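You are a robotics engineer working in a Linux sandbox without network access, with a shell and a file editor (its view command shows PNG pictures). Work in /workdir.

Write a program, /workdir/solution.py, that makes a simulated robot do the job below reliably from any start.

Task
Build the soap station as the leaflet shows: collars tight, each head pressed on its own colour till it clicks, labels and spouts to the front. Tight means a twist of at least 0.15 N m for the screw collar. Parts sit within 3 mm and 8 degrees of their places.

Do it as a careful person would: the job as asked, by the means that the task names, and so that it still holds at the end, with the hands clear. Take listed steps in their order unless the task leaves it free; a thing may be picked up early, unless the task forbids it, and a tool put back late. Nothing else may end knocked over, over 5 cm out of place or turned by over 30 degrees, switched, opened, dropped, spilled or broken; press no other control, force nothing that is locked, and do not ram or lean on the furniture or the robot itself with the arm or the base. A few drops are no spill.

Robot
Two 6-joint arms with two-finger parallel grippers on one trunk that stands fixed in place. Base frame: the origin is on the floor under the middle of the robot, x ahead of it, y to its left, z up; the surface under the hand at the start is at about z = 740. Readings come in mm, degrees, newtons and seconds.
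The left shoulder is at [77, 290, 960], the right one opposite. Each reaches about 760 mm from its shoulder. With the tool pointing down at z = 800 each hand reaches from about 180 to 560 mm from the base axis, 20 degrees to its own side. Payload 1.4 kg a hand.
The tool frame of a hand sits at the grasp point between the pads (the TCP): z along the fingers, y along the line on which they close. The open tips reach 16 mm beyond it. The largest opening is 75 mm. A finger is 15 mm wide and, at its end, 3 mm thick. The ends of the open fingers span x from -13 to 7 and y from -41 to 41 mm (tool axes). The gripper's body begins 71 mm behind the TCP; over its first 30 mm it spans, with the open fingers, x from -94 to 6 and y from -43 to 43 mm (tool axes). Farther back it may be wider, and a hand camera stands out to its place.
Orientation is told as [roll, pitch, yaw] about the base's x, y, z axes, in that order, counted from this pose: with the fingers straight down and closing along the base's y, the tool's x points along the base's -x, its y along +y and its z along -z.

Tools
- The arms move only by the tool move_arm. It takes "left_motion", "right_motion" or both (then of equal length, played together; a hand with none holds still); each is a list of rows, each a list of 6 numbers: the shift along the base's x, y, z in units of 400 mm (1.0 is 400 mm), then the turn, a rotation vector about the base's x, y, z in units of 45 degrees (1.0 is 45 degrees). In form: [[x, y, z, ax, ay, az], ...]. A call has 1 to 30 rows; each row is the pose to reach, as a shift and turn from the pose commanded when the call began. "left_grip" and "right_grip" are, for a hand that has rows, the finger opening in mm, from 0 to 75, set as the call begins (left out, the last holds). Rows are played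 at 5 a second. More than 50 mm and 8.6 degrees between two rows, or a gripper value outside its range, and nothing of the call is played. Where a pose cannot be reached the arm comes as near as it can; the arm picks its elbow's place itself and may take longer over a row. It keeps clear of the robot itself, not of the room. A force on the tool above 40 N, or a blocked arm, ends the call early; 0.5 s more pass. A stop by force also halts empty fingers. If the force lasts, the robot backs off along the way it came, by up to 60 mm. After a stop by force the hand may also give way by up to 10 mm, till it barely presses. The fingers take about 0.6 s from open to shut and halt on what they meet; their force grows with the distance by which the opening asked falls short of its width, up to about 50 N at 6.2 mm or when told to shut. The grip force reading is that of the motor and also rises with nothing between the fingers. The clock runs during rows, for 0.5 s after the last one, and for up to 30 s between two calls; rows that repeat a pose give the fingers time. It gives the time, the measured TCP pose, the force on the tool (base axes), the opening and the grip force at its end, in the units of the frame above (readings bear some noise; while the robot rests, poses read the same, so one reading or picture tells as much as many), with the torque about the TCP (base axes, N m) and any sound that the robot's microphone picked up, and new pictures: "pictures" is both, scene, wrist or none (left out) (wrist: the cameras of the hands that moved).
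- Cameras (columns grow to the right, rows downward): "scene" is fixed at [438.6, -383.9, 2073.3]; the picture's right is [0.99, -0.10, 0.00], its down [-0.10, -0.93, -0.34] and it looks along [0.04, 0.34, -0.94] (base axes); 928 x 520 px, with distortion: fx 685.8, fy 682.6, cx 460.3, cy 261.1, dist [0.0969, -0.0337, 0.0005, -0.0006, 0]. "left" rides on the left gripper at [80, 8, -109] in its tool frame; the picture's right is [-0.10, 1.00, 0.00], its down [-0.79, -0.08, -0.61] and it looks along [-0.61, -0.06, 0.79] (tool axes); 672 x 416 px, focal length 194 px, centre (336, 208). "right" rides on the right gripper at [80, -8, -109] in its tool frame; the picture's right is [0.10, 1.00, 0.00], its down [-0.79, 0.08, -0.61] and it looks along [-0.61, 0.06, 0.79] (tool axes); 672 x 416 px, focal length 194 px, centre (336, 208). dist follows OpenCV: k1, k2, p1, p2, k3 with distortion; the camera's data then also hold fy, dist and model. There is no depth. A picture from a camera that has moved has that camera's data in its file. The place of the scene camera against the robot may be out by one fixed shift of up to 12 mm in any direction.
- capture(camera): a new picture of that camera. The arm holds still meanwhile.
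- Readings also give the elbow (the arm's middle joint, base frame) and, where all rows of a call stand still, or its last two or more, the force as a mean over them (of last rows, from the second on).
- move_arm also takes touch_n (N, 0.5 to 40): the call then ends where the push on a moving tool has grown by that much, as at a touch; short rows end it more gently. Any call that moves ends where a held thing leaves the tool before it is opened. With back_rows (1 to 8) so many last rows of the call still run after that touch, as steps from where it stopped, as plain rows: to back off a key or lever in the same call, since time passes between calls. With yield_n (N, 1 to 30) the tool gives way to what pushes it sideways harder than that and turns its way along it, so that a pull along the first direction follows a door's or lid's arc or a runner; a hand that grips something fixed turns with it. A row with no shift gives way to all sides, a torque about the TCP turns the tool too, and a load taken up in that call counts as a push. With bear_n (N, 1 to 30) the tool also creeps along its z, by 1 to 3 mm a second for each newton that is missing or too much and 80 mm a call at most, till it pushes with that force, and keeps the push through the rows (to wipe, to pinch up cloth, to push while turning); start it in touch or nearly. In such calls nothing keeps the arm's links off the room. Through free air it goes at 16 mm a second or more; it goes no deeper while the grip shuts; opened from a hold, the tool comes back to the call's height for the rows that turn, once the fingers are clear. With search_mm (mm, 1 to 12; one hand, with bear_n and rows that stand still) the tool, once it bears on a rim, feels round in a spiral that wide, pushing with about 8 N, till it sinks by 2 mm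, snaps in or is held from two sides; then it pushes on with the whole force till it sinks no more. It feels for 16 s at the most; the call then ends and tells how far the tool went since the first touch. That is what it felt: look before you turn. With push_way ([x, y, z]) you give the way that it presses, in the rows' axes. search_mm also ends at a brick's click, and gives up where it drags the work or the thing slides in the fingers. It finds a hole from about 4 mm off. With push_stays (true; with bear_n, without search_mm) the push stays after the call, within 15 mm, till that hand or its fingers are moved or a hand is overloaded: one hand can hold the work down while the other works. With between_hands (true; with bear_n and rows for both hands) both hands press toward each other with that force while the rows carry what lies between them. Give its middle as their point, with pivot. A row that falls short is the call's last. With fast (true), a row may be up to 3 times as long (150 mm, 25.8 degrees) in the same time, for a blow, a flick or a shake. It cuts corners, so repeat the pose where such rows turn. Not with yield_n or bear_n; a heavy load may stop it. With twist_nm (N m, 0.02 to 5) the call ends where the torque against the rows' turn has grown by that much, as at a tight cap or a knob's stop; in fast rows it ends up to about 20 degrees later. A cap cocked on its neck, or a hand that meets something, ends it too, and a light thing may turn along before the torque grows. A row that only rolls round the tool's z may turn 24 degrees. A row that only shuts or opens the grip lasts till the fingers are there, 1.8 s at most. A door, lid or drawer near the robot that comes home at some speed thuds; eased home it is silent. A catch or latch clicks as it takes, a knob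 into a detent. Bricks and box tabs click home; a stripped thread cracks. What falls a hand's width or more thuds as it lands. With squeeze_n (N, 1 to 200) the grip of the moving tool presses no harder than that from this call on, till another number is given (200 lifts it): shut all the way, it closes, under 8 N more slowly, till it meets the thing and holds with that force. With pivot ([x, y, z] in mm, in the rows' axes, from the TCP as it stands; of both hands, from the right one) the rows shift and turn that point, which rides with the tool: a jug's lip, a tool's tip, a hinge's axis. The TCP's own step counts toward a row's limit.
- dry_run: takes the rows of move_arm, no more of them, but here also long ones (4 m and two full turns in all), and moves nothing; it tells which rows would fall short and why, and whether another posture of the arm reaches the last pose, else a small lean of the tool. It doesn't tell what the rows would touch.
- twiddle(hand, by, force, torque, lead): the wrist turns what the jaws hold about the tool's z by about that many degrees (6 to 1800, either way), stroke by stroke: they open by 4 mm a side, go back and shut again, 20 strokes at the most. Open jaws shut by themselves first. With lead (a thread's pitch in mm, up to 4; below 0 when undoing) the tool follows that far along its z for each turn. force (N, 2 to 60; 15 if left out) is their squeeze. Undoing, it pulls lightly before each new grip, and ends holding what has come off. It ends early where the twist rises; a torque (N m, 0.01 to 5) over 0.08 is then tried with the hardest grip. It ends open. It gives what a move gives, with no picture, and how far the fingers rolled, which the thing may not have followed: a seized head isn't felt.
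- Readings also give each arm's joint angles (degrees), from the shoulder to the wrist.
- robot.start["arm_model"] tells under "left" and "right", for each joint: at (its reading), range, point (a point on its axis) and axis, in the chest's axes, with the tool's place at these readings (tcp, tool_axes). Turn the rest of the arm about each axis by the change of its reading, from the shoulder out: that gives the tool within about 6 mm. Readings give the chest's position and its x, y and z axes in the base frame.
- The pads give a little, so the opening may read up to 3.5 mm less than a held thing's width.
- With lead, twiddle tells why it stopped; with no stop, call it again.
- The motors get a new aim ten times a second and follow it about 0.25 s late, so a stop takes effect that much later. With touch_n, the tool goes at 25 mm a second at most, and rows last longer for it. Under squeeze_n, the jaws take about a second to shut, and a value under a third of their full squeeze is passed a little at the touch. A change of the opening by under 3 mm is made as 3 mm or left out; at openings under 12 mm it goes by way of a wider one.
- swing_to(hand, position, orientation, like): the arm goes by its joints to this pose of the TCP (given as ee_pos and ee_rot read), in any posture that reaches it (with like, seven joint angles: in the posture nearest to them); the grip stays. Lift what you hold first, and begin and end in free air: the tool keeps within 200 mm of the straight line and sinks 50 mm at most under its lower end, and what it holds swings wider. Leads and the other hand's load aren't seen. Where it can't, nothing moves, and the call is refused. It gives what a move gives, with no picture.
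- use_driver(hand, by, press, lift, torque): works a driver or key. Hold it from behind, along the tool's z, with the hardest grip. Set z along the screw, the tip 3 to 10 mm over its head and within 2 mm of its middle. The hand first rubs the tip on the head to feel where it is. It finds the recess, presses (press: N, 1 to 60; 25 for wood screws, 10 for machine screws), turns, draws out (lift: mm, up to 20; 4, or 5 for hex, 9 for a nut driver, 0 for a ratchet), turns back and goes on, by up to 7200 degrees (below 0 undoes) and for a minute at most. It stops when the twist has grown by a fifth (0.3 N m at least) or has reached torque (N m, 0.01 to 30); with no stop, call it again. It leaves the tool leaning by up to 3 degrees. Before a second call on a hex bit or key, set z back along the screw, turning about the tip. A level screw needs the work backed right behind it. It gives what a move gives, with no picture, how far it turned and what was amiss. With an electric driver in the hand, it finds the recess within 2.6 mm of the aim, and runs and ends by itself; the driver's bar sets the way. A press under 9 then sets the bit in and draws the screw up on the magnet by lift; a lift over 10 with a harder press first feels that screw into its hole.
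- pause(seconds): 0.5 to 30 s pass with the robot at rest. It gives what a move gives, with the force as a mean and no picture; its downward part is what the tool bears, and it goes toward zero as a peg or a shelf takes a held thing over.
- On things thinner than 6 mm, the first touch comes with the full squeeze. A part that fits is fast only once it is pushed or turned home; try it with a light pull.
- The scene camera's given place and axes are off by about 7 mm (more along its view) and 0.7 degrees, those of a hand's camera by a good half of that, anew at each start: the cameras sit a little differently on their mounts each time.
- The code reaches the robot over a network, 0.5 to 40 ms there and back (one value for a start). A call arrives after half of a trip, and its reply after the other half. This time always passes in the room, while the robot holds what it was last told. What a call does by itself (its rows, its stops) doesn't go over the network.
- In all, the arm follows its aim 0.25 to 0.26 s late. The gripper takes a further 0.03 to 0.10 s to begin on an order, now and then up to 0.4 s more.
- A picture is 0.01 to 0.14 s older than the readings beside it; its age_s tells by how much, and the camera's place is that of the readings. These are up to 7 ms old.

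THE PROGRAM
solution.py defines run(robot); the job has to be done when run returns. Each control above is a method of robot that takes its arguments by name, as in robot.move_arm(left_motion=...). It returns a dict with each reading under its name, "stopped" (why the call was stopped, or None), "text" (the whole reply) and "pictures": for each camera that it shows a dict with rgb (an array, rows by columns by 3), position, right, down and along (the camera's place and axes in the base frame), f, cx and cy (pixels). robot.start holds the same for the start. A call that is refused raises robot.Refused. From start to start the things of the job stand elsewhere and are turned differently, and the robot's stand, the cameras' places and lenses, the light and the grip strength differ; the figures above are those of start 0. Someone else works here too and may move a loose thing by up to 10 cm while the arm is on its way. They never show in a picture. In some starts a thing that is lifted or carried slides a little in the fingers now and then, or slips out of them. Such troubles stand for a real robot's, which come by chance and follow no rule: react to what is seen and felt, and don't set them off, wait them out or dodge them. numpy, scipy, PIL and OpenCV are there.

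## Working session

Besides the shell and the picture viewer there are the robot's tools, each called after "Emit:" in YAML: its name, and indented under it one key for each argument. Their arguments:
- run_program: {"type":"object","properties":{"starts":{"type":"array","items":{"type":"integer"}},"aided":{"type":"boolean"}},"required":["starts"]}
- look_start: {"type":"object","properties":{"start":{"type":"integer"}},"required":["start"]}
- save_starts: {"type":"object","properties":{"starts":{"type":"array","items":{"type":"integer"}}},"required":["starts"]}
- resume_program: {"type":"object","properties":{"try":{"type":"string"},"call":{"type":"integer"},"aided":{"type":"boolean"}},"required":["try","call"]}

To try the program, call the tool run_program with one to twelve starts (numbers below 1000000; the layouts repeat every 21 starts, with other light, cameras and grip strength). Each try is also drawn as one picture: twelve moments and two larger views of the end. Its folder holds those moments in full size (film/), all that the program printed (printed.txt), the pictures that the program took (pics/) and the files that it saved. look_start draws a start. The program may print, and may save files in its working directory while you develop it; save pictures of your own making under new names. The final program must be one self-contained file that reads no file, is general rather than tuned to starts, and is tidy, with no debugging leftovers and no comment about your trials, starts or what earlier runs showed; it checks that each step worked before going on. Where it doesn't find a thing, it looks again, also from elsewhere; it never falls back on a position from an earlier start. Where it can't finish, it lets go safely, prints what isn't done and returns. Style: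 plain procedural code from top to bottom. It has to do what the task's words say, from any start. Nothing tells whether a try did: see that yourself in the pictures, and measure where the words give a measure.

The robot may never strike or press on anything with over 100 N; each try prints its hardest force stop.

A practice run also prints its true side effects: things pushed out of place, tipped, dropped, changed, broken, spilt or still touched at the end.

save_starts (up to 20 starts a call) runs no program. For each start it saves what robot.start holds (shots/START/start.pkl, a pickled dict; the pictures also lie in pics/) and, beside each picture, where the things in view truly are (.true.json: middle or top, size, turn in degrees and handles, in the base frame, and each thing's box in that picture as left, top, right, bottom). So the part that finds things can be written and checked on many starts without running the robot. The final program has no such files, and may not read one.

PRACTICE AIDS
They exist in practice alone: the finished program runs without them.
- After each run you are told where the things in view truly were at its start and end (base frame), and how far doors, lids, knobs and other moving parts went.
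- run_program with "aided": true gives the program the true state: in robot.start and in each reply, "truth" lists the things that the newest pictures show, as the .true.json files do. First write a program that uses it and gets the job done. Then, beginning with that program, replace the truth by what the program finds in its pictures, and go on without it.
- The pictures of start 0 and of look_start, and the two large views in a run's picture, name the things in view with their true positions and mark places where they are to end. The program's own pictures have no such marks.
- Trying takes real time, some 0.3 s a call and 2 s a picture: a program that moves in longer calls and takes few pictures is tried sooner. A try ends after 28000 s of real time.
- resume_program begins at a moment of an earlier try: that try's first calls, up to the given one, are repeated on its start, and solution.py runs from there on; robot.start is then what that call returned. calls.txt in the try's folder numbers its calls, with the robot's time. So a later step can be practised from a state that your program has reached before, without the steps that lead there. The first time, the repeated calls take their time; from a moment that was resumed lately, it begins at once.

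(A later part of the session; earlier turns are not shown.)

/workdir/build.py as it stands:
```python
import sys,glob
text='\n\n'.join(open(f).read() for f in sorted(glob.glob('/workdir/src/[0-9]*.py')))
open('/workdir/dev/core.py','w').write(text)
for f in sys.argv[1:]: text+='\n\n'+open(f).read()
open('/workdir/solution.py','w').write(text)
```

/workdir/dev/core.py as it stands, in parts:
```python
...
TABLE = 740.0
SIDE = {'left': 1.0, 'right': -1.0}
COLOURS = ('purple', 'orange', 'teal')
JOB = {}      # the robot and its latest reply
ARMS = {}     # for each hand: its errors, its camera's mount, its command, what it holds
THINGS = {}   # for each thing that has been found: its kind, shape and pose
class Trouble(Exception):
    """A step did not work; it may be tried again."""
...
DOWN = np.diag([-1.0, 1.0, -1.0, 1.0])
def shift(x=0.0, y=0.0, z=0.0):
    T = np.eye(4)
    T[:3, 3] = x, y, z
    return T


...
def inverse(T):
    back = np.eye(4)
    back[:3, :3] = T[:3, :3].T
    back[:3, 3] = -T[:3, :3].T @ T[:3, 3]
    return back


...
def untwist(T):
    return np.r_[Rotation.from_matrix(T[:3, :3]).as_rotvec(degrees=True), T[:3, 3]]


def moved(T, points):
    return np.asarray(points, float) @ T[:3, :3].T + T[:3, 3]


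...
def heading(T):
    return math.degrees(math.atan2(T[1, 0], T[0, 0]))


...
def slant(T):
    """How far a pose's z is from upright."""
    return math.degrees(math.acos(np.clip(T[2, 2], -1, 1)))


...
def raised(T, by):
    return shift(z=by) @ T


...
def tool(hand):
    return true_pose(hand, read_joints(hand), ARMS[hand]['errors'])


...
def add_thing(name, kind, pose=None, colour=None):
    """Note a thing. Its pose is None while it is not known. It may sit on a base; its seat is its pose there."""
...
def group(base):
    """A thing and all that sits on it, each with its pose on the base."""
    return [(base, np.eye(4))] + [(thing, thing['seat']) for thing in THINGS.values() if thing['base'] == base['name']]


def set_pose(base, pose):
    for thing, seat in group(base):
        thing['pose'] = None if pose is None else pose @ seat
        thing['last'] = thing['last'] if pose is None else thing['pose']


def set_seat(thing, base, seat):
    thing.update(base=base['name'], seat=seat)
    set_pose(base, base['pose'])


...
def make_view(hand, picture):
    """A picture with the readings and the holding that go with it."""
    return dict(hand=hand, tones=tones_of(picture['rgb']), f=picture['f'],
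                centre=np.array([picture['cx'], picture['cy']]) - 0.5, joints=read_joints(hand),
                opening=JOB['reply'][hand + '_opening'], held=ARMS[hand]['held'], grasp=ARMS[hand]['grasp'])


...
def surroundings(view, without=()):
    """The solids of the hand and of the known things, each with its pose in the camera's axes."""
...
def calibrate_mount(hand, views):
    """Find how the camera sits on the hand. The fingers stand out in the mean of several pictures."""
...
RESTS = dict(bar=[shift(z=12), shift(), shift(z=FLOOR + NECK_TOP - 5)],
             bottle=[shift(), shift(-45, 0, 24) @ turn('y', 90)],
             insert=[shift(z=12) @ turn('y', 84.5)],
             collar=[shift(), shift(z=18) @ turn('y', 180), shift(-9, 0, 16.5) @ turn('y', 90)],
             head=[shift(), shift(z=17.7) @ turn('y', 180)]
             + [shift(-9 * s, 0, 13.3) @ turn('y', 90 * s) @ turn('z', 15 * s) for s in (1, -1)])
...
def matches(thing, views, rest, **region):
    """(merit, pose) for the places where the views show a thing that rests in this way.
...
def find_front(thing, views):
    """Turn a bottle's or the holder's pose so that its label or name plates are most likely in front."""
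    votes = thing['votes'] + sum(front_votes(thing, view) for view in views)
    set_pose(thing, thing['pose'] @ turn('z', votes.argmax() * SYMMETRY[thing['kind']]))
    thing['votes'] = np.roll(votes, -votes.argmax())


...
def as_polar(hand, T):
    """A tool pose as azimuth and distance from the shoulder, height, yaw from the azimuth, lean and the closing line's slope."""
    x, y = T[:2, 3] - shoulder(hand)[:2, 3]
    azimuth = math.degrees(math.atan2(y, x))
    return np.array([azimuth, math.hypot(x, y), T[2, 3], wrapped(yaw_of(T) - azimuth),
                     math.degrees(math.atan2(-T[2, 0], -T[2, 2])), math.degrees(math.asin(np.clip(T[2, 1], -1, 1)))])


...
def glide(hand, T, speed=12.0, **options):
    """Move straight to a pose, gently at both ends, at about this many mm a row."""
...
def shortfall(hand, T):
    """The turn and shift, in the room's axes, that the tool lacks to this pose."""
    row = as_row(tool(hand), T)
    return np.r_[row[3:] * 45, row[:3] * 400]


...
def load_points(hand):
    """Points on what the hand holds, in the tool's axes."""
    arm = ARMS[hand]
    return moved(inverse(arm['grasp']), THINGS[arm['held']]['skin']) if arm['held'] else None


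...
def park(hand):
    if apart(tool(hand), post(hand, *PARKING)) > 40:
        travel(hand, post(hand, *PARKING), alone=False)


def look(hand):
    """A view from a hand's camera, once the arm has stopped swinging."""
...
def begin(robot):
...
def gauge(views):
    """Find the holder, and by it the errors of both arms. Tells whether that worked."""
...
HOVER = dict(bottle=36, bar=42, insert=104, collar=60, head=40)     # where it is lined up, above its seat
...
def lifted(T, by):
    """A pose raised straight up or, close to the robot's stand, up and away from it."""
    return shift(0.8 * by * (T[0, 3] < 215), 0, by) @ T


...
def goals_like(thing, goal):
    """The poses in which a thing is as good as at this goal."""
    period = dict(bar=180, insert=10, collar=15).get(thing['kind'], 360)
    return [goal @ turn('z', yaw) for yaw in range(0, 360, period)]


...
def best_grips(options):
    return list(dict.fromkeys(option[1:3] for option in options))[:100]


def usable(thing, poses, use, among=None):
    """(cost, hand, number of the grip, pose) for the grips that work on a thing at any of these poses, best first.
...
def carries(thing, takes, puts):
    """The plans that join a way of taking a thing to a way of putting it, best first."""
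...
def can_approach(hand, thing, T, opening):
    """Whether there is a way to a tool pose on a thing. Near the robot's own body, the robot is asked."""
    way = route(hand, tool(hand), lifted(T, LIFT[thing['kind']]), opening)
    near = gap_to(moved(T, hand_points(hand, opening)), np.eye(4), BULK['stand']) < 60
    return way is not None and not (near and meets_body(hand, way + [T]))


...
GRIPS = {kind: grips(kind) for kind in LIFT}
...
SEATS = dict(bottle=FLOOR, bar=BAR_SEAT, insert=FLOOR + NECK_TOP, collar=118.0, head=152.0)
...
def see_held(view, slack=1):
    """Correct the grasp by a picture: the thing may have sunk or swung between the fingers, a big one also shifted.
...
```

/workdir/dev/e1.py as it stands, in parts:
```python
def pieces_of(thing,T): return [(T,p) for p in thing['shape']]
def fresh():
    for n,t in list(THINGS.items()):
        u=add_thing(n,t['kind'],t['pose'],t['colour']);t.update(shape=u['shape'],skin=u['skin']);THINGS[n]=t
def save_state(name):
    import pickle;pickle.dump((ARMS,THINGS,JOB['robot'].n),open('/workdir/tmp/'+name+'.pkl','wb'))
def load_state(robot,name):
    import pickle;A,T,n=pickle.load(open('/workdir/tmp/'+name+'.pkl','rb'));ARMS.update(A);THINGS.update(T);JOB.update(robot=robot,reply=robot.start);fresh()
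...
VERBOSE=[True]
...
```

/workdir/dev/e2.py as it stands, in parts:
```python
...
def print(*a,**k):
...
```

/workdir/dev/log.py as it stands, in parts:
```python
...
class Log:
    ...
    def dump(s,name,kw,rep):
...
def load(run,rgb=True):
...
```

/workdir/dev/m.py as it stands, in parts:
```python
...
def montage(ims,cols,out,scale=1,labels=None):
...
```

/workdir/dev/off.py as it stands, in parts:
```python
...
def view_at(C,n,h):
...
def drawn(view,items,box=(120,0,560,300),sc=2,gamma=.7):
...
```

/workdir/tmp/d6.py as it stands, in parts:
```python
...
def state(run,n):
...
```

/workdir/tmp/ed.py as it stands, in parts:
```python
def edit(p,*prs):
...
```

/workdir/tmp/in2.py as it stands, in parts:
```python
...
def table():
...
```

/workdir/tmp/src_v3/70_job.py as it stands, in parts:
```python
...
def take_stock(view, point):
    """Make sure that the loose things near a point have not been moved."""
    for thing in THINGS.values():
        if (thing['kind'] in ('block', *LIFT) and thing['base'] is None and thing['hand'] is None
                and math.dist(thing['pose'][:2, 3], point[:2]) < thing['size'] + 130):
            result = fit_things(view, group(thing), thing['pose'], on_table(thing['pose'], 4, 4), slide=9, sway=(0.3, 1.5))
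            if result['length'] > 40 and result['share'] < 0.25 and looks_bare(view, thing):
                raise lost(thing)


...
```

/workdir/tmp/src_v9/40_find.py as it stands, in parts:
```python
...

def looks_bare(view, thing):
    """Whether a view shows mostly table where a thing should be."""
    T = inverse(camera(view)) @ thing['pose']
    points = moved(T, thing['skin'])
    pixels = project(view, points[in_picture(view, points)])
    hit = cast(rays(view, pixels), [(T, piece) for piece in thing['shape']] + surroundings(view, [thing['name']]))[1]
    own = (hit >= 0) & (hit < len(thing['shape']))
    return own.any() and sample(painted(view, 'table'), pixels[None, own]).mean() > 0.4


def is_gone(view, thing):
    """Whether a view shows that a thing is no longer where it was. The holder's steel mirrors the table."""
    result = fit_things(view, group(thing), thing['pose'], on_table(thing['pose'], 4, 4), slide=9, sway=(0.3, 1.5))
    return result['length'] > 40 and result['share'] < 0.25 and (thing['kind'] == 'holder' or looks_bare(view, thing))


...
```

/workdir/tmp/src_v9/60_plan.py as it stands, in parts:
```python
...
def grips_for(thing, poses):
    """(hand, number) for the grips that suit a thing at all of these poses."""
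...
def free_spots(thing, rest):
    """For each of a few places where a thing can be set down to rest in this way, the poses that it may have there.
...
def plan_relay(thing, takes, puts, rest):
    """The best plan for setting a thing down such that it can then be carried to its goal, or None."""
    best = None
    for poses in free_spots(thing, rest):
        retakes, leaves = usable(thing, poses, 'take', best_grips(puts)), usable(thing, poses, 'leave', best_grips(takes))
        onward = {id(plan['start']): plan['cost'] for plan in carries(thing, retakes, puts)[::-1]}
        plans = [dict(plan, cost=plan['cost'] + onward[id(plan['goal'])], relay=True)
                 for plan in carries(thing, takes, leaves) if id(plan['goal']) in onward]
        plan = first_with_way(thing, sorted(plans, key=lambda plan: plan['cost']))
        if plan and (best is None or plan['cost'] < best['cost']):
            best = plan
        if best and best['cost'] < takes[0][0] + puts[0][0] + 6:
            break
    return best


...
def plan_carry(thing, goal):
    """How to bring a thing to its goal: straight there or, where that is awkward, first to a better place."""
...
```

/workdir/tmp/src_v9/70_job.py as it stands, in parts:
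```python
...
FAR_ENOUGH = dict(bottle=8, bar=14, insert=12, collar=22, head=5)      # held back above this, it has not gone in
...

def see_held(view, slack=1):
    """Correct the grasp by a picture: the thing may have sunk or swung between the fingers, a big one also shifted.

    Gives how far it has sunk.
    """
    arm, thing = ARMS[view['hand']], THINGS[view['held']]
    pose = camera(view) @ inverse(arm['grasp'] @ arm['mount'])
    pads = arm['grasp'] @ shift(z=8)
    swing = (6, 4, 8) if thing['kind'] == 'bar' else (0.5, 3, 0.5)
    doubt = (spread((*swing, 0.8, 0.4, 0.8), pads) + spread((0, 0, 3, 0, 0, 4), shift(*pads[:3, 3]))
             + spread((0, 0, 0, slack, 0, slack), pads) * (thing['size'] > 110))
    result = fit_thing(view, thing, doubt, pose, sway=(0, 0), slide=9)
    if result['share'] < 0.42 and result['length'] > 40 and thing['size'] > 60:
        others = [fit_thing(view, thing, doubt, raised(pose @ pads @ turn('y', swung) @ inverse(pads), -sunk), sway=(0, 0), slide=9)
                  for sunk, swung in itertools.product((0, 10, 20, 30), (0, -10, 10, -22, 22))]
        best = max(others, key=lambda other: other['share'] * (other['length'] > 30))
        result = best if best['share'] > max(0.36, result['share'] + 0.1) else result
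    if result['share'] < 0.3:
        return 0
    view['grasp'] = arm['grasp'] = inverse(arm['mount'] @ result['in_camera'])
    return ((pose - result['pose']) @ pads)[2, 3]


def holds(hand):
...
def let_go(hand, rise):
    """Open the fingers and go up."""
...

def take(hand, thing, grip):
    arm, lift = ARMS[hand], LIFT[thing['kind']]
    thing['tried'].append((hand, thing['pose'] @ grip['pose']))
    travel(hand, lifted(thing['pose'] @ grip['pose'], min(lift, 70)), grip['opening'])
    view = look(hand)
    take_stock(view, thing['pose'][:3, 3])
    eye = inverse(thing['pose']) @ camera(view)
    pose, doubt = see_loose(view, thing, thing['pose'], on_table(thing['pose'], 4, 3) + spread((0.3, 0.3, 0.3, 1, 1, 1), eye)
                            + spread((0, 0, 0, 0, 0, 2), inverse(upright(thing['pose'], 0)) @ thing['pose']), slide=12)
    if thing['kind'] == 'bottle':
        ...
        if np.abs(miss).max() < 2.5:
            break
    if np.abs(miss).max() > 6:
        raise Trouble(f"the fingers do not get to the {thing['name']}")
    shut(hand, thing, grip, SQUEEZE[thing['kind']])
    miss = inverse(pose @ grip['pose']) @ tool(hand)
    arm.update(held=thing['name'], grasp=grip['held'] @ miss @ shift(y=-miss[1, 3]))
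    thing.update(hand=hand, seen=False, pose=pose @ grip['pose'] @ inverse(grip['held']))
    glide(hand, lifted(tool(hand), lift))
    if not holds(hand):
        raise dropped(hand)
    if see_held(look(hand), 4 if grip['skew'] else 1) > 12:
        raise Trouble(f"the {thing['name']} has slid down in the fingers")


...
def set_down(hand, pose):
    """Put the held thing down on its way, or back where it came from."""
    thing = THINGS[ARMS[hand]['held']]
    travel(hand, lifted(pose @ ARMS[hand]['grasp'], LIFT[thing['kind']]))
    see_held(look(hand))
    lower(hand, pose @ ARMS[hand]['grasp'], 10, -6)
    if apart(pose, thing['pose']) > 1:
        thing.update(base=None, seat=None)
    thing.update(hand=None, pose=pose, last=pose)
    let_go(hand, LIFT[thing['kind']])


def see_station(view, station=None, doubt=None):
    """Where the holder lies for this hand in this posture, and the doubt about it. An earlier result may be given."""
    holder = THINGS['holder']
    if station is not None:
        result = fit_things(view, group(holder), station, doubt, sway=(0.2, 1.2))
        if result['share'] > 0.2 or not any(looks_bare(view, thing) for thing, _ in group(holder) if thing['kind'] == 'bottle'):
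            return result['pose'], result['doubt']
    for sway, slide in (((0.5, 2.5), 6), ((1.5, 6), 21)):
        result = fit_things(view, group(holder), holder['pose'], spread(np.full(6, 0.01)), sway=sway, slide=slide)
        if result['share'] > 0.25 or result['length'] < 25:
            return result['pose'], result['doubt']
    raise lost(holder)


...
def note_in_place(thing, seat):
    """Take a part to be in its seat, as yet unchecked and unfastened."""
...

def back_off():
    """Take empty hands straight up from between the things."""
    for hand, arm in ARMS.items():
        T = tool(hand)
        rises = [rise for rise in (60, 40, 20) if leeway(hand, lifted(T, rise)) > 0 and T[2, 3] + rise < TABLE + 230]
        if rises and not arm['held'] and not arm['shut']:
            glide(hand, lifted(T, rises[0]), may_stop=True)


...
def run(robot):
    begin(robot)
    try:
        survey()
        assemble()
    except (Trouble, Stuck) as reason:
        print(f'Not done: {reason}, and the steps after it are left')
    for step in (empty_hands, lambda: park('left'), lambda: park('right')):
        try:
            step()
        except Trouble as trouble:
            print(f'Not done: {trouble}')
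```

```bash
cd /workdir && cat > tmp/rp.py <<'E'
"rebuild calibration from the pictures of a src-only run"
exec(open('/workdir/dev/off.py').read());VERBOSE[0]=False
import json,glob
def eye_of(p):
    e=shift(*p['position']);e[:3,:3]=Rotation.from_matrix(np.array([p['right'],p['down'],p['along']]).T).as_matrix();return e
def open_run(run,s):
    start=pickle.load(open(f'/workdir/shots/{s}/start.pkl','rb'));begin(types.SimpleNamespace(start=start))
    JOB['given']={h:ARMS[h]['mount'] for h in SIDE};JOB['run']=run
    return sorted((int(os.path.basename(f).split('_')[0]),os.path.basename(f)[:-4].split('_')[1]) for f in glob.glob(run+'/pics/*.png') if '/000_' not in f)
def pic_view(n,h,opening=75):
    f=f"{JOB['run']}/pics/{n:03d}_{h}";p=json.load(open(f+'.json'));p['rgb']=cv2.imread(f+'.png')[:,:,::-1].copy()
    T=eye_of(p)@inverse(JOB['given'][h]);R=Rotation.from_matrix((T@inverse(DOWN))[:3,:3]).as_euler('xyz',degrees=True)
    JOB['reply']=dict(JOB['reply'],**{h+'_ee_pos':T[:3,3],h+'_ee_rot':R,h+'_opening':opening});return dict(make_view(h,p),n=n)
def calibrate(pics):
    global views_of
    views=[pic_view(n,h) for n,h in pics]
    for h in SIDE: calibrate_mount(h,[v for v in views if v['hand']==h][:9])
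    views_of=lambda *a,**k:[];gauge(views);find_front(THINGS['holder'],views);return views
E
cat > tmp/r253.py <<'E'
exec(open('/workdir/tmp/rp.py').read())
pics=open_run('runs/055_start253',253);calibrate([p for p in pics if p[0]<80]);H=THINGS['holder'];print(H['pose'][:3,3],heading(H['pose']))
for c,x in zip(COLOURS,(-75,0,75)): set_seat(add_thing(c+' bottle','bottle',None,c),H,shift(x,0,12))
bar=add_thing('bar','bar',H['pose']@shift(z=108));bar['hand']='left';arm=ARMS['left']
pic_view(302,'left',41.6);arm.update(held='bar',grasp=inverse(bar['pose'])@tool('left'));print('grasp',arm['grasp'][:3,3])
for n in (271,274,278,283):
    g=arm['grasp'];see_held(pic_view(n,'left',41.6),4 if n==271 else 1);print(n,untwist(g@inverse(arm['grasp'])))
v=pic_view(302,'left',41.6);g=arm['grasp'];VERBOSE[0]=True;os.makedirs('tmp/w',exist_ok=True);os.chdir('tmp/w');overlay=lambda *a:None
see_held(v);print(untwist(g@inverse(arm['grasp'])));os.chdir('/workdir')
montage([drawn(v,[(pieces_of(bar,inverse(G@arm['mount'])),surroundings(v,['bar']))],(200,0,480,280),2.5) for G in (g,arm['grasp'])],2,'tmp/a.png')
E
python build.py >/dev/null; python tmp/r253.py
```

```text
[428.9 100.5 740. ] -93.0537915083413
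grasp [ 0.7 -0.2 13.5]
271 [ 1.5 -1.4 -0.4  1.5  0.6  0.5]
274 [ 1.1 -0.3 -0.1 -0.   0.2 -0.3]
278 [-1.2  0.2  0.1  0.  -0.1  0.2]
283 [-1.2  0.4  0.1  0.2 -0.2 -0.3]
    302 fit bar 1 0.36 114 [-9.2 -0.6 -0.4  1.  -0.5  0.2]
    302 fit bar 1 0.36 114 [-9.2 -0.6 -0.4  1.  -0.5  0.2]
    302 fit bar 1 0.35 100 [-7.8 -8.4 -0.8  1.2 -0.9  2.6]
    302 fit bar 1 0.51 121 [13.5  8.2 -0.9  3.1  2.  -0.4]
    302 fit bar 1 0.52 75 [11.1 -0.8  4.4 -1.8  1.   1.9]
    302 fit bar 1 0.25 133 [ 1.9  8.   1.2 -2.7  0.7 -6.4]
    302 fit bar 1 0.42 94 [-16.5  -0.7  -0.3  -0.3  -0.9  12.6]
    302 fit bar 1 0.21 118 [ 5.  -8.9 -0.3 -1.5  1.1  8.6]
    302 fit bar 1 0.5 128 [13.8  8.  -0.8  4.9  1.9  9.6]
    302 fit bar 1 0.09 59 [ 7.6  1.5 -0.1 -0.9  0.7  2.8]
    302 fit bar 1 0.37 110 [ 9.7  9.6  0.1  2.   1.2 -0.6]
    302 fit bar 1 0.32 124 [ 6.1 -2.3 -0.1 -0.4  1.1 17.1]
    302 fit bar 1 0.26 63 [ 0.4 -0.2 -1.4 -0.  -0.6  4.4]
    302 fit bar 1 0.41 129 [11.1  7.9 -0.7  1.4  1.9 16.3]
    302 fit bar 1 0.22 58 [ 5.6  0.1 -2.7  0.1  0.1  5.3]
    302 fit bar 1 0.18 101 [14.2  9.8 -0.5 -0.1  1.7  5.5]
    302 fit bar 1 0.39 133 [-9.8 -1.7 -0.4  1.3 -0.4 27.5]
    302 fit bar 1 0.23 54 [ 3.7  2.9 -2.  -0.3 -0.3  8.3]
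    302 fit bar 1 0.17 47 [ 2.1 -0.   0.3 -0.  -0.4  6.5]
    302 fit bar 1 0.06 56 [ 0.4 -0.  -0.9  0.   0.   0.1]
    302 fit bar 1 0.1 77 [ 6.2  4.   0.8 -0.6  0.2  2.2]
[11.9 21.2  2.8 -3.   1.   3.4]
```

View /workdir/tmp/a.png

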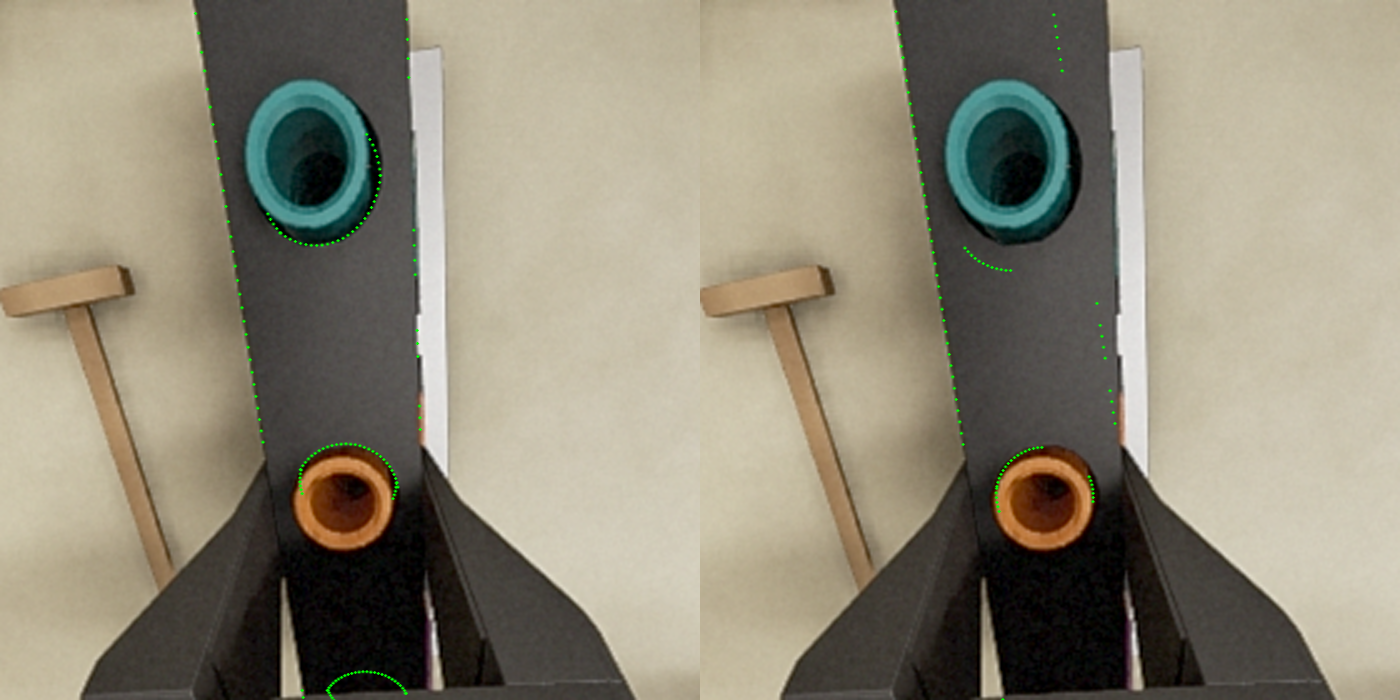

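```bash
cd /workdir && cat > tmp/lag.py <<'E'
import sys,glob,re;sys.path.insert(0,'dev')
from log import load
import numpy as np
out={}
for run in glob.glob('runs/03[37]_*')+glob.glob('runs/04[56]_*')+glob.glob('runs/039*'):
    C=load(run,False);last={};kind=None
    takes={int(m[1]):m[2] for m in re.finditer(r'^(\d+) take \w+ (?:\w+ )?(bottle|bar|insert|collar|head)',open(run+'/log.txt').read(),re.M)}
    for n,name,kw,r in C:
        if n in takes: kind=takes[n]
        for h in ('left','right'):
            if name=='move_arm' and h+'_motion' in kw and h in last:
                row=np.array(kw[h+'_motion'][-1]);p,f=last[h]
                if row[2]*400>25 and np.hypot(*row[:2])*400<12 and r[h+'_grasp_force']>15 and np.linalg.norm(row[3:])<.15:
                    out.setdefault(kind,[]).append((row[2]*400-(r[h+'_ee_pos'][2]-p[2]),r[h+'_contact_force'][2],run[5:],n))
            if h+'_ee_pos' in r: last[h]=(r[h+'_ee_pos'],r[h+'_contact_force'])
for k,v in out.items():
    a=np.array([x[:2] for x in v]);print(k,len(v),'lag',np.percentile(a[:,0],(5,50,90,100)).round(1),'Fz',np.percentile(a[:,1],(0,10,50,95)).round(1),[(round(x[0]),x[2],x[3]) for x in sorted(v)[-3:]])
E
python tmp/lag.py
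```

```text
bottle 80 lag [0.8 2.5 4.2 6.3] Fz [-4.  -3.4 -2.6 -1.1] [(6, '037_start161', 111), (6, '045_start234', 281), (6, '046_start234', 116)]
bar 43 lag [-0.3  3.4  6.   7.3] Fz [-4.  -3.7 -2.9 -1. ] [(7, '039_start210', 250), (7, '033_start143', 465), (7, '045_start241', 220)]
insert 68 lag [-1.6  2.2  5.3  7.5] Fz [-4.4 -3.2 -2.1  1.1] [(6, '045_start210', 324), (6, '046_start250', 477), (7, '037_start166', 337)]
collar 60 lag [ 0.5  2.9  4.3 10.5] Fz [-3.9 -3.1 -2.2 -1.5] [(5, '046_start231', 576), (5, '037_start166', 470), (11, '039_start210', 1352)]
head 77 lag [ 0.3  2.7  5.2 18.5] Fz [-4.1 -2.9 -1.9  0.4] [(17, '045_start234', 1013), (17, '045_start231', 898), (19, '037_start161', 781)]
```

```bash
cd /workdir && cat > tmp/e.py <<'E'
exec(open('tmp/ed.py').read())
edit('src/70_job.py',
('''def see_held(view, slack=1):
    """Correct the grasp by a picture: the thing may have sunk or swung between the fingers, a big one also shifted.

    Gives how far it has sunk.
    """''','''def see_held(view, slack=1, seated=False):
    """Correct the grasp by a picture: the thing may have sunk or swung between the fingers, a big one also shifted.

    In its seat it shows poorly, and can't have gone far. Gives how far it has sunk.
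    """'''),
("swing = (6, 4, 8) if thing['kind'] == 'bar' else (0.5, 3, 0.5)","swing = (6, 4, 8) if thing['kind'] == 'bar' and not seated else (0.5, 3, 0.5)"),
("    if result['share'] < 0.42 and result['length'] > 40 and thing['size'] > 60:","    if result['share'] < 0.42 and result['length'] > 40 and thing['size'] > 60 and not seated:"),
('''def take(hand, thing, grip):
''','''def comes_out(hand, T):
    """Lift the held thing to a pose; if it is caught on the way, go back down. Tells whether it came."""
    start = tool(hand)
    glide(hand, T, may_stop=True)
    if shortfall(hand, T)[5] < 13:
        return True
    glide(hand, start)
    return False


def take(hand, thing, grip):
'''),
('''    glide(hand, lifted(tool(hand), lift))
    if not holds(hand):
''','''    if not comes_out(hand, lifted(tool(hand), lift)):
        thing.update(hand=None, seen=True)
        let_go(hand, lift)
        raise Trouble(f"the {thing['name']} is caught")
    if not holds(hand):
'''),
('''        see_held(look(hand))
        ends = [(x, 0, 0) for x in ((-122, 122) if kind == 'bar' else (0,))]
        if moved(inverse(goal) @ tool(hand) @ inverse(arm['grasp']), ends)[:, 2].max() < FAR_ENOUGH[kind]:
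            note_in_place(thing, seat)
            let_go(hand, 70 if kind == 'bottle' else 50)
            return
        glide(hand, raised(goal @ arm['grasp'], HOVER[kind]))
''','''        see_held(look(hand), seated=True)
        ends = [(x, 0, 0) for x in ((-122, 122) if kind == 'bar' else (0,))]
        height = moved(inverse(goal) @ tool(hand) @ inverse(arm['grasp']), ends)[:, 2].max()
        if height < FAR_ENOUGH[kind] or not comes_out(hand, raised(goal @ arm['grasp'], HOVER[kind])):
            note_in_place(thing, seat)
            let_go(hand, 70 if kind == 'bottle' else 50)
            return
'''),
('''    for step in (empty_hands, lambda: park('left'), lambda: park('right')):
''','''    for step in (empty_hands, leave_loads, lambda: park('left'), lambda: park('right')):
'''),
('''def back_off():
''','''def leave_loads():
    """Where a thing can't be put back, lower it until it rests on something and let it go there."""
    for hand in (hand for hand, arm in ARMS.items() if arm['held']):
        T = tool(hand)
        glide(hand, raised(T, TABLE - moved(T, load_points(hand))[:, 2].min()), may_stop=True, touch_n=6)
        let_go(hand, 50)


def back_off():
'''))
E
python tmp/e.py; python build.py; sed -i 's/^see_held(v);/see_held(v,seated=True);/' tmp/r253.py; python tmp/r253.py | tail -2; for s in 251 254 256; do ls runs/055_start$s/pics/*.png | sed 's/.*\///;s/.png//;s/_left/l/;s/_right/r/' | tr '\n' ' '; echo; echo; done
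```

```text
    302 fit bar 1 0.34 108 [ 0.  -0.1 -0.3  1.9  0.3 -0.3]
[ 0.  -0.1 -0.3  1.9  0.3 -0.3]
000l 000r 000_scene 005l 008l 012l 016l 019l 023l 027l 030l 034l 038r 041r 045r 049r 052r 056r 060r 063r 067r 071l 079l 084l 088l 1012l 1016l 1019l 1043l 1046l 1054l 1058l 1062l 106l 1075l 1079l 1084r 1108r 1110r 1112r 1114r 114l 118l 123l 141l 145l 149l 156l 161l 165l 183l 187l 192l 199l 204l 208l 226l 230l 232l 234l 236l 243r 251r 255r 258r 275r 281l 284l 287l 291l 294l 297l 300l 303l 306l 310r 313r 316r 319r 322r 325r 329r 332r 335r 338r 344l 348l 351l 356r 363r 367r 370r 374r 379r 398r 402r 404r 408r 415r 419r 422r 435r 451r 455r 459r 466r 470r 473r 485r 502r 506r 509r 517r 521r 524r 536r 553r 557r 559r 561r 563r 570r 578r 582r 585r 600r 604r 607r 653r 657r 663l 666l 669l 672l 675l 678l 681l 684l 687l 690r 694r 697r 701r 704r 707r 710r 713r 716r 719r 722r 726r 730r 736r 743r 747r 750r 765r 769r 772r 824r 827r 834r 838r 841r 857r 861r 864r 910r 912r 914r 916r 920l 927l 931l 934l 948l 952l 957r 979r 984l 991l 995l 999l 

000l 000r 000_scene 005l 008l 012l 016l 019l 023l 027l 030l 034l 038r 041r 045r 049r 052r 056r 060r 063r 067r 071l 074l 078l 083l 091l 096l 099l 1003l 1017l 1021l 1025l 1050l 1052l 1054l 1056l 118l 123l 127l 135l 139l 144l 162l 166l 171l 178l 183l 186l 204l 208l 210l 212l 214l 221r 229r 233r 236r 256l 260l 263l 267l 270l 273l 276l 279l 283l 286l 289r 292r 295r 299r 302r 305r 308r 311r 315r 318l 322r 325r 330l 335r 343r 347r 350r 354r 358r 377r 382r 384r 388r 395r 399r 402r 415r 431r 435r 439r 446r 450r 453r 466r 482r 486r 489r 497r 502r 505r 517r 534r 538r 540r 542r 544r 548r 555r 559r 562r 577r 582r 585r 630r 635r 642r 646r 649r 664r 668r 674l 721l 726r 733r 738r 741r 757r 762r 765r 817r 819r 821r 823r 827l 834l 838l 841l 858l 865l 869l 873l 886l 890l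 896r 921r 925l 932l 936l 940l 953l 957l 962l 985l 988l 995l 999l 

000l 000r 000_scene 005l 008l 012l 016l 019l 023l 027l 030l 034l 038r 041r 045r 049r 052r 056r 060r 063r 067r 071r 075r 082l 090l 095l 1000l 1004l 1011l 1015l 1018l 101l 1031l 1035l 1038l 1059l 1061l 1063l 1065l 119l 124l 129l 137l 141l 145l 162l 167l 170l 178l 182l 187l 204l 208l 210l 214l 216l 218l 221l 229l 234l 237l 242l 246l 265l 270l 272l 277r 284r 288r 292r 304r 321r 325r 329r 336r 343r 347r 351r 363r 380r 384r 387r 393l 396l 399l 402l 405l 408l 411l 414l 418l 421r 424r 427r 430r 433r 436r 439r 443r 446r 449l 453r 456r 460l 465r 472r 476r 479r 492r 508r 512r 514r 516r 518r 530l 537l 542l 545l 560l 564l 568l 615l 622r 627l 630l 633l 636l 639l 642l 645l 648l 651l 654r 658r 661r 664r 667r 670r 673r 676r 679r 682r 685r 688r 691r 700l 707l 711l 714l 730l 734l 737l 782l 787r 794r 798r 802r 817r 822r 826l 871l 873l 877l 879l 881l 884l 892l 896l 899l 912l 916l 919l 940l 945l 952l 956l 959l 972l 976l 979l 
```

Emit:
save_starts:
  starts: [251,254,256]

```text
shots/251: start.pkl, pics/000_scene.true.json, pics/000_right.true.json, pics/000_left.true.json
shots/254: start.pkl, pics/000_scene.true.json, pics/000_right.true.json, pics/000_left.true.json
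shots/256: start.pkl, pics/000_scene.true.json, pics/000_right.true.json, pics/000_left.true.json
```

```bash
cd /workdir && python dev/m.py tmp/a.png 3 0.8 runs/055_start251/pics/275_right.png runs/055_start254/pics/256_left.png runs/055_start256/pics/387_right.png runs/055_start251/pics/657_right.png runs/055_start256/pics/622_right.png; ls runs/055_start253/pics/*.png | sed 's/.*\///;s/.png//;s/_left/l/;s/_right/r/' | tr '\n' ' '; grep -c "holder is no longer" runs/0[345]*/log.txt | grep -v ":0"
```

```text
000l 000r 000_scene 003l 007l 011l 014l 018l 021l 025l 029l 032l 036r 039r 043r 047r 050r 054r 058r 061r 065r 069r 073r 081l 086l 094l 099l 104l 122l 127l 132l 139l 144l 149l 166l 171l 174l 182l 186l 190l 206l 214l 218l 224l 241l 245l 247l 251l 253l 255l 259l 267l 271l 274l 278l 283l 302l 306l runs/032_start111/log.txt:1
runs/033_start135/log.txt:1
runs/033_start141/log.txt:2
runs/033_start142/log.txt:1
runs/033_start143/log.txt:1
runs/033_start146/log.txt:2
runs/039_start210/log.txt:1
runs/045_start231/log.txt:1
runs/045_start234/log.txt:1
runs/046_start231/log.txt:1
runs/046_start250/log.txt:1
runs/050_start250/log.txt:1
runs/051_start234/log.txt:1
```

View /workdir/tmp/a.png

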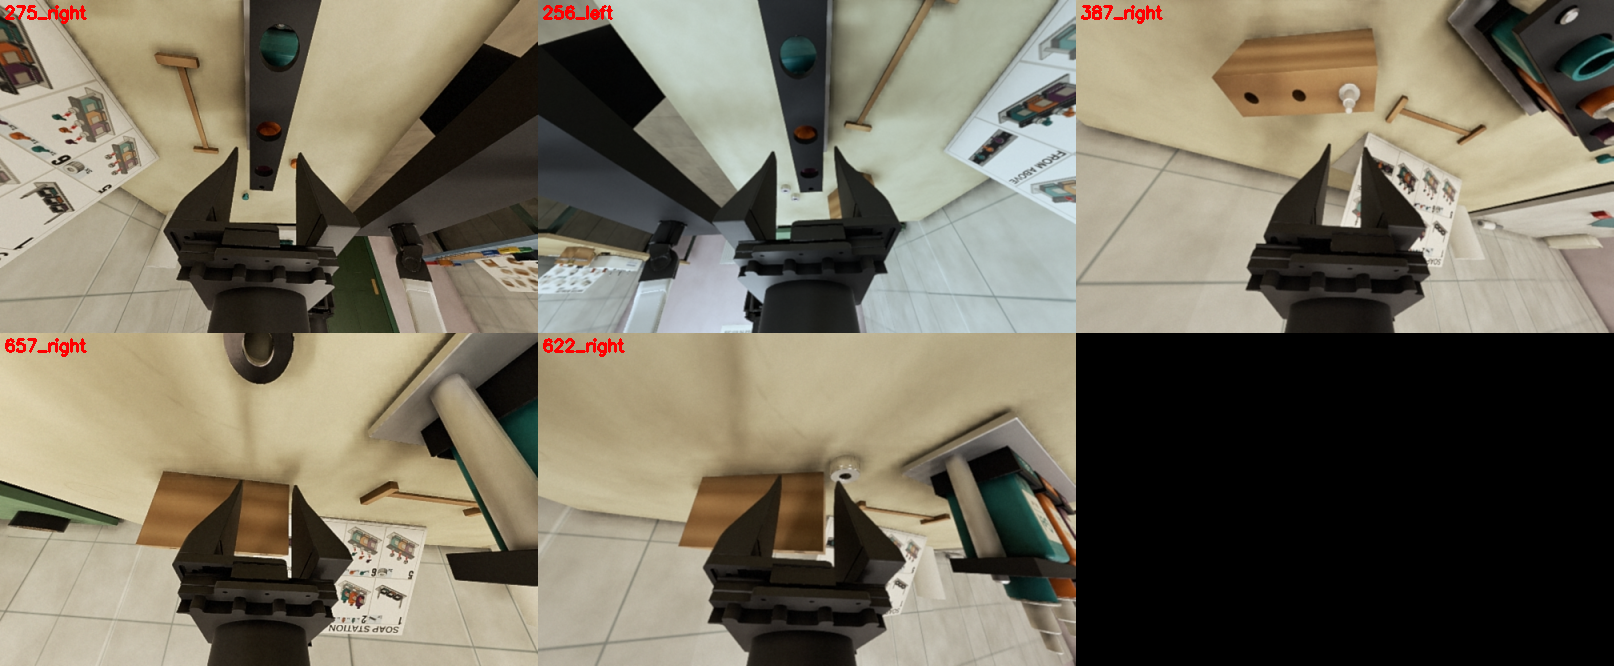

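```bash
cd /workdir && cat > tmp/e.py <<'E'
exec(open('tmp/ed.py').read())
edit('src/40_find.py',
('''def looks_bare(view, thing):
    """Whether a view shows mostly table where a thing should be."""
''','''def looks_bare(view, thing):
    """Whether a view shows mostly table where a thing should be. The holder mirrors the table, so its bottles stand for it."""
    if thing['kind'] == 'holder':
        bottles = [other for other, _ in group(thing) if other['kind'] == 'bottle']
        return not bottles or any(looks_bare(view, bottle) for bottle in bottles)
'''),
('''    """Whether a view shows that a thing is no longer where it was. The holder's steel mirrors the table."""''','''    """Whether a view shows that a thing is no longer where it was."""'''),
("and (thing['kind'] == 'holder' or looks_bare(view, thing))","and looks_bare(view, thing)"))
edit('src/70_job.py',
("""        if result['share'] > 0.2 or not any(looks_bare(view, thing) for thing, _ in group(holder) if thing['kind'] == 'bottle'):
""","""        if result['share'] > 0.2 or not looks_bare(view, holder):
"""))
E
python tmp/e.py; grep -n "looks_bare" src/*.py; cat dev/x3.py; sed -n 1,200p dev/e2.py | grep -n "see_held"
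```

```text
src/40_find.py:167:def looks_bare(view, thing):
src/40_find.py:171:        return not bottles or any(looks_bare(view, bottle) for bottle in bottles)
src/40_find.py:183:    return result['length'] > 40 and result['share'] < 0.25 and looks_bare(view, thing)
src/70_job.py:44:    if slide or looks_bare(view, thing):
src/70_job.py:206:        if result['share'] > 0.2 or not looks_bare(view, holder):
# dev only: let go of one part of some kinds in mid-carry, to practise recovery
_travel=travel;DROPS={}
def travel(hand,goal,grip=None,alone=True):
    arm=ARMS[hand]
    if not DROPS:
        rng=np.random.default_rng(int(abs(JOB['robot'].start['left_ee_pos'][0])*10));DROPS.update(rng=rng,bottle=rng.integers(3),insert=rng.integers(3),bar=0)
    kind=arm['held'] and THINGS[arm['held']]['kind']
    if alone and kind in DROPS:
        DROPS[kind]-=1
        if DROPS[kind]==-1:
            park('left' if hand=='right' else 'right')
            poses=route(hand,tool(hand),goal,JOB['reply'][hand+'_opening'],load_points(hand),kind!='insert')
            if poses:
                k=max(1,int(len(poses)*DROPS['rng'].uniform(.15,.7)));legs=paced(hand,[tool(hand)]+poses[:k])
                for leg in legs: play(hand,leg)
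                _print(N(),'DROP',arm['held'],'at',(tool(hand)@inverse(arm['grasp']))[:3,3].round(),flush=True)
                op=JOB['reply'][hand+'_opening']+5;trouble=dropped(hand);play(hand,[],grip=op,rest=5,may_stop=True);play(hand,[],grip=0,rest=3,may_stop=True)
                raise trouble
    return _travel(hand,goal,grip,alone)
_assemble=assemble
def assemble():
    global SEATS
    class Few(dict):
        def __iter__(s): return iter(('bottle','bar','insert'))
    SEATS=Few(SEATS);_assemble()
64:_see_held=see_held
65:def see_held(view,*a):
66:    s=_see_held(view,*a)
```

```bash
cd /workdir && sed -i 's/^def see_held(view,\*a):/def see_held(view,*a,**k):/; s/s=_see_held(view,\*a)/s=_see_held(view,*a,**k)/' dev/e2.py && python build.py && cat > tmp/q2.py <<'E'
exec(open('/workdir/tmp/d6.py').read().split('if __name__')[0]);VERBOSE[0]=False;fit_things=_fit_things
meets_body=lambda h,p:False
run='runs/054_start16';C=load(run);state(run,509);thing=THINGS['insert 1']
for A in ARMS.values(): A.update(held=None,grasp=None)
views=[view_at(C,n,kw['camera']) for n,nm,kw,r in C if 509<n<578 and nm=='capture']
M=sorted(matches(thing,views,RESTS['insert'][-1],centre=thing['last'][:2,3],reach=250),key=lambda m:-m[0])
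set_pose(thing,M[0][1]);thing['tried']=[];pickle.dump((ARMS,THINGS,JOB['places'],JOB['reply']),open('tmp/ins16.pkl','wb'))
print(thing['pose'].round(2))
for n,t in THINGS.items():
    if t['pose'] is not None: print(n,t['pose'][:3,3],round(heading(t['pose'])))
goal=THINGS['holder']['pose']@shift(-75,0,SEATS['insert'])
takes,puts=usable(thing,[thing['pose']],'take'),usable(thing,goals_like(thing,goal),'fit')
print(len(takes),len(puts))
for c,h,n,p in takes[:20]: print(round(c),h,n,as_polar(h,p@GRIPS['insert'][n]['pose']),inverse(p)[:3,:3]@(p@GRIPS['insert'][n]['pose'])[:3,2])
print(sorted({(h,round(as_polar(h,p@GRIPS['insert'][n]['held'])[4])) for c,h,n,p in puts}))
E
python tmp/q2.py
```

```text
[[  -0.    -1.    -0.2  510.8]
 [   0.1   -0.2    1.  -303.1]
 [  -1.     0.     0.1  752.7]
 [   0.     0.     0.     1. ]]
stand [0. 0. 0.] 0
holder [ 419.  -196.8  740. ] -86
leaflet [ 692. -268.  740.] -92
block [ 584.5 -462.8  740. ] 93
insert 1 [ 510.8 -303.1  752.7] 108
insert 2 [ 584.5 -462.8  840.5] 93
insert 3 [ 423.9 -271.6  870. ] 94
bar [ 419.  -196.8  842. ] 94
purple bottle [ 414.2 -121.9  752. ] -86
orange bottle [ 419.  -196.8  752. ] -86
teal bottle [ 423.9 -271.6  752. ] -86
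purple head [304.3 -28.1 740. ] 58
orange head [475.5  15.7 740. ] -116
teal head [315.9 208.  740. ] -32
collar 1 [ 455.6 -413.   740. ] -4
collar 2 [ 360.5 -387.3  740. ] -7
collar 3 [ 274. -546.  740.] 2
rest [ 520.2 -187.   740. ] 101
5 9149
23 right 573 [ -1.3 452.8 763.3 -74.2  20.4  -0.3] [ 0.9  0.  -0.4]
25 right 575 [ -1.1 452.3 763.2 -74.4  30.4  -0.3] [ 0.8  0.  -0.6]
30 right 561 [ -2.  454.4 762.8 106.5   9.6   0.3] [1.  0.  0.1]
31 right 577 [ -0.9 451.9 762.5 -74.6  40.4  -0.3] [ 0.7  0.  -0.7]
32 right 560 [ -1.7 453.8 761.7 106.3  -0.4   0.3] [ 1.   0.  -0.1]
[('left', -74), ('left', -64), ('left', -54), ('left', -44), ('left', -40), ('left', -34), ('left', 40), ('left', 44), ('left', 50), ('left', 54), ('left', 60), ('left', 64), ('left', 70), ('left', 74), ('left', 78), ('left', 84), ('left', 85), ('right', -64), ('right', -54), ('right', -44), ('right', -40), ('right', -34), ('right', -30), ('right', -20), ('right', -10), ('right', 0), ('right', 10), ('right', 20), ('right', 30), ('right', 40), ('right', 44), ('right', 50), ('right', 54), ('right', 60), ('right', 64), ('right', 70), ('right', 74), ('right', 78), ('right', 84), ('right', 85)]
```

View /workdir/runs/054_start16/film.png

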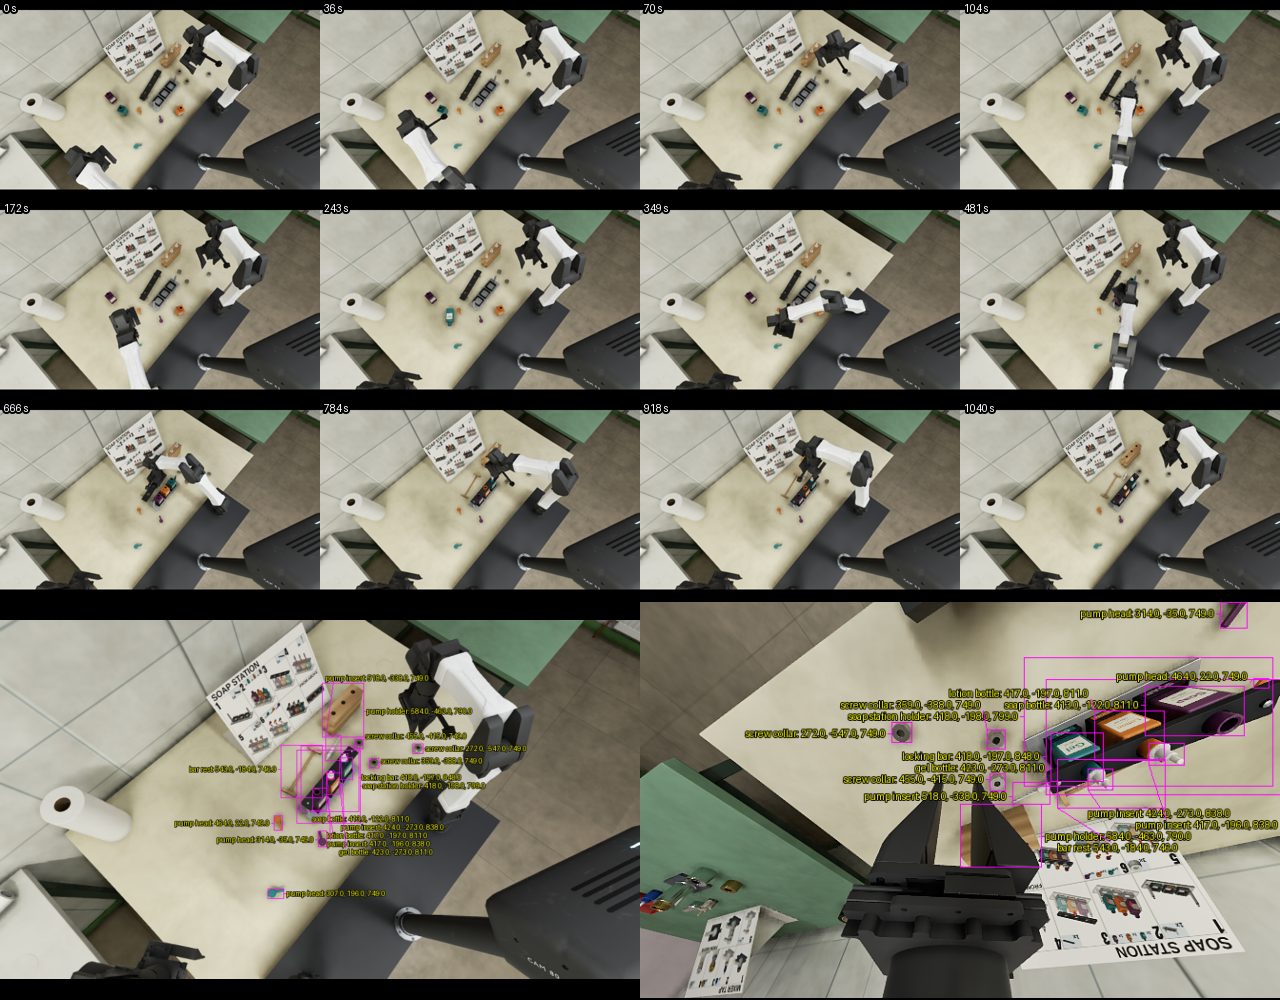

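```bash
cd /workdir && cat > tmp/e.py <<'E'
exec(open('tmp/ed.py').read())
edit('src/60_plan.py',
('''    best = None
    for poses in free_spots(thing, rest):
        retakes, leaves''','''    best, fitting = None, set(grips_for(thing, [rest]))
    puts = [option for option in puts if option[1:3] in fitting]
    for poses in free_spots(thing, rest):
        retakes, leaves'''))
E
python tmp/e.py; python build.py; cat > tmp/q3.py <<'E'
exec(open('/workdir/tmp/d6.py').read().split('if __name__')[0]);VERBOSE[0]=False;fit_things=_fit_things
meets_body=lambda h,p:False
A,T,JOB['places'],JOB['reply']=pickle.load(open('tmp/ins16.pkl','rb'));ARMS.update(A);THINGS.update(T);thing=THINGS['insert 1']
goal=THINGS['holder']['pose']@shift(-75,0,SEATS['insert'])
for k in range(4):
    t0=time.time();p=plan_carry(thing,goal)
    if p is None: print('   NONE');break
    print('   ',p['hand'],'relay' in p,round(p['cost']),p['number'],'take',as_polar(p['hand'],p['start']@p['grip']['pose']),'put',as_polar(p['hand'],p['goal']@p['grip']['held']),'slant',round(slant(p['goal'])),p['goal'][:3,3],round(time.time()-t0))
    if 'relay' not in p: break
    set_pose(thing,p['goal'])
E
python tmp/q3.py
```

```text
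   NONE
```

```bash
cd /workdir && cat > tmp/q4.py <<'E'
exec(open('/workdir/tmp/q3.py').read().split('for k in')[0])
takes,puts=usable(thing,[thing['pose']],'take'),usable(thing,goals_like(thing,goal),'fit')
rest=RESTS['insert'][0];fitting=set(grips_for(thing,[rest]));puts=[o for o in puts if o[1:3] in fitting]
print(len(puts),sorted({(o[1],o[2]) for o in puts}))
for c,h,n,p in takes: print(h,n,(h,n) in fitting,can_approach(h,thing,p@GRIPS['insert'][n]['pose'],29), [round(o[0]) for o in puts if o[1:3]==(h,n)][:3])
for poses in free_spots(thing,rest):
    retakes,leaves=usable(thing,poses,'take',best_grips(puts)),usable(thing,poses,'leave',best_grips(takes))
    print(poses[0][:3,3] if poses else None,len(poses),len(retakes),len(leaves),len(carries(thing,retakes,puts)),len(carries(thing,takes,leaves)))
E
python tmp/q4.py
```

```text
911 [('left', 7), ('left', 9), ('left', 10), ('left', 11), ('left', 12), ('left', 13), ('left', 21), ('left', 23), ('left', 24), ('left', 25), ('left', 26), ('left', 27), ('left', 246), ('left', 260), ('left', 274), ('left', 497), ('left', 499), ('left', 500), ('left', 501), ('left', 502), ('left', 503), ('left', 504), ('left', 505), ('left', 539), ('left', 540), ('left', 542), ('left', 544), ('left', 546), ('left', 548), ('left', 551), ('left', 553), ('left', 555), ('left', 557), ('left', 559), ('right', 0), ('right', 1), ('right', 3), ('right', 5), ('right', 7), ('right', 9), ('right', 10), ('right', 11), ('right', 12), ('right', 13), ('right', 14), ('right', 15), ('right', 17), ('right', 19), ('right', 21), ('right', 23), ('right', 24), ('right', 25), ('right', 26), ('right', 27), ('right', 238), ('right', 240), ('right', 242), ('right', 244), ('right', 246), ('right', 252), ('right', 254), ('right', 256), ('right', 258), ('right', 260),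 ('right', 266), ('right', 268), ('right', 270), ('right', 272), ('right', 274), ('right', 490), ('right', 491), ('right', 493), ('right', 495), ('right', 497), ('right', 499), ('right', 500), ('right', 501), ('right', 502), ('right', 503), ('right', 504), ('right', 505), ('right', 539), ('right', 540), ('right', 542), ('right', 544), ('right', 546), ('right', 548), ('right', 553), ('right', 555), ('right', 557), ('right', 559)]
right 573 True True []
right 575 True True []
right 561 True True []
right 577 True True []
right 560 True True []
[440. 160. 752.] 12 115 0 1069 0
[340.  80. 752.] 12 169 0 1572 0
[540. 140. 752.] 12 54 0 347 0
[600.  60. 752.] 12 16 0 64 0
[ 260. -140.  752.] 12 94 0 762 0
[ 280. -300.  752.] 11 89 0 731 0
```

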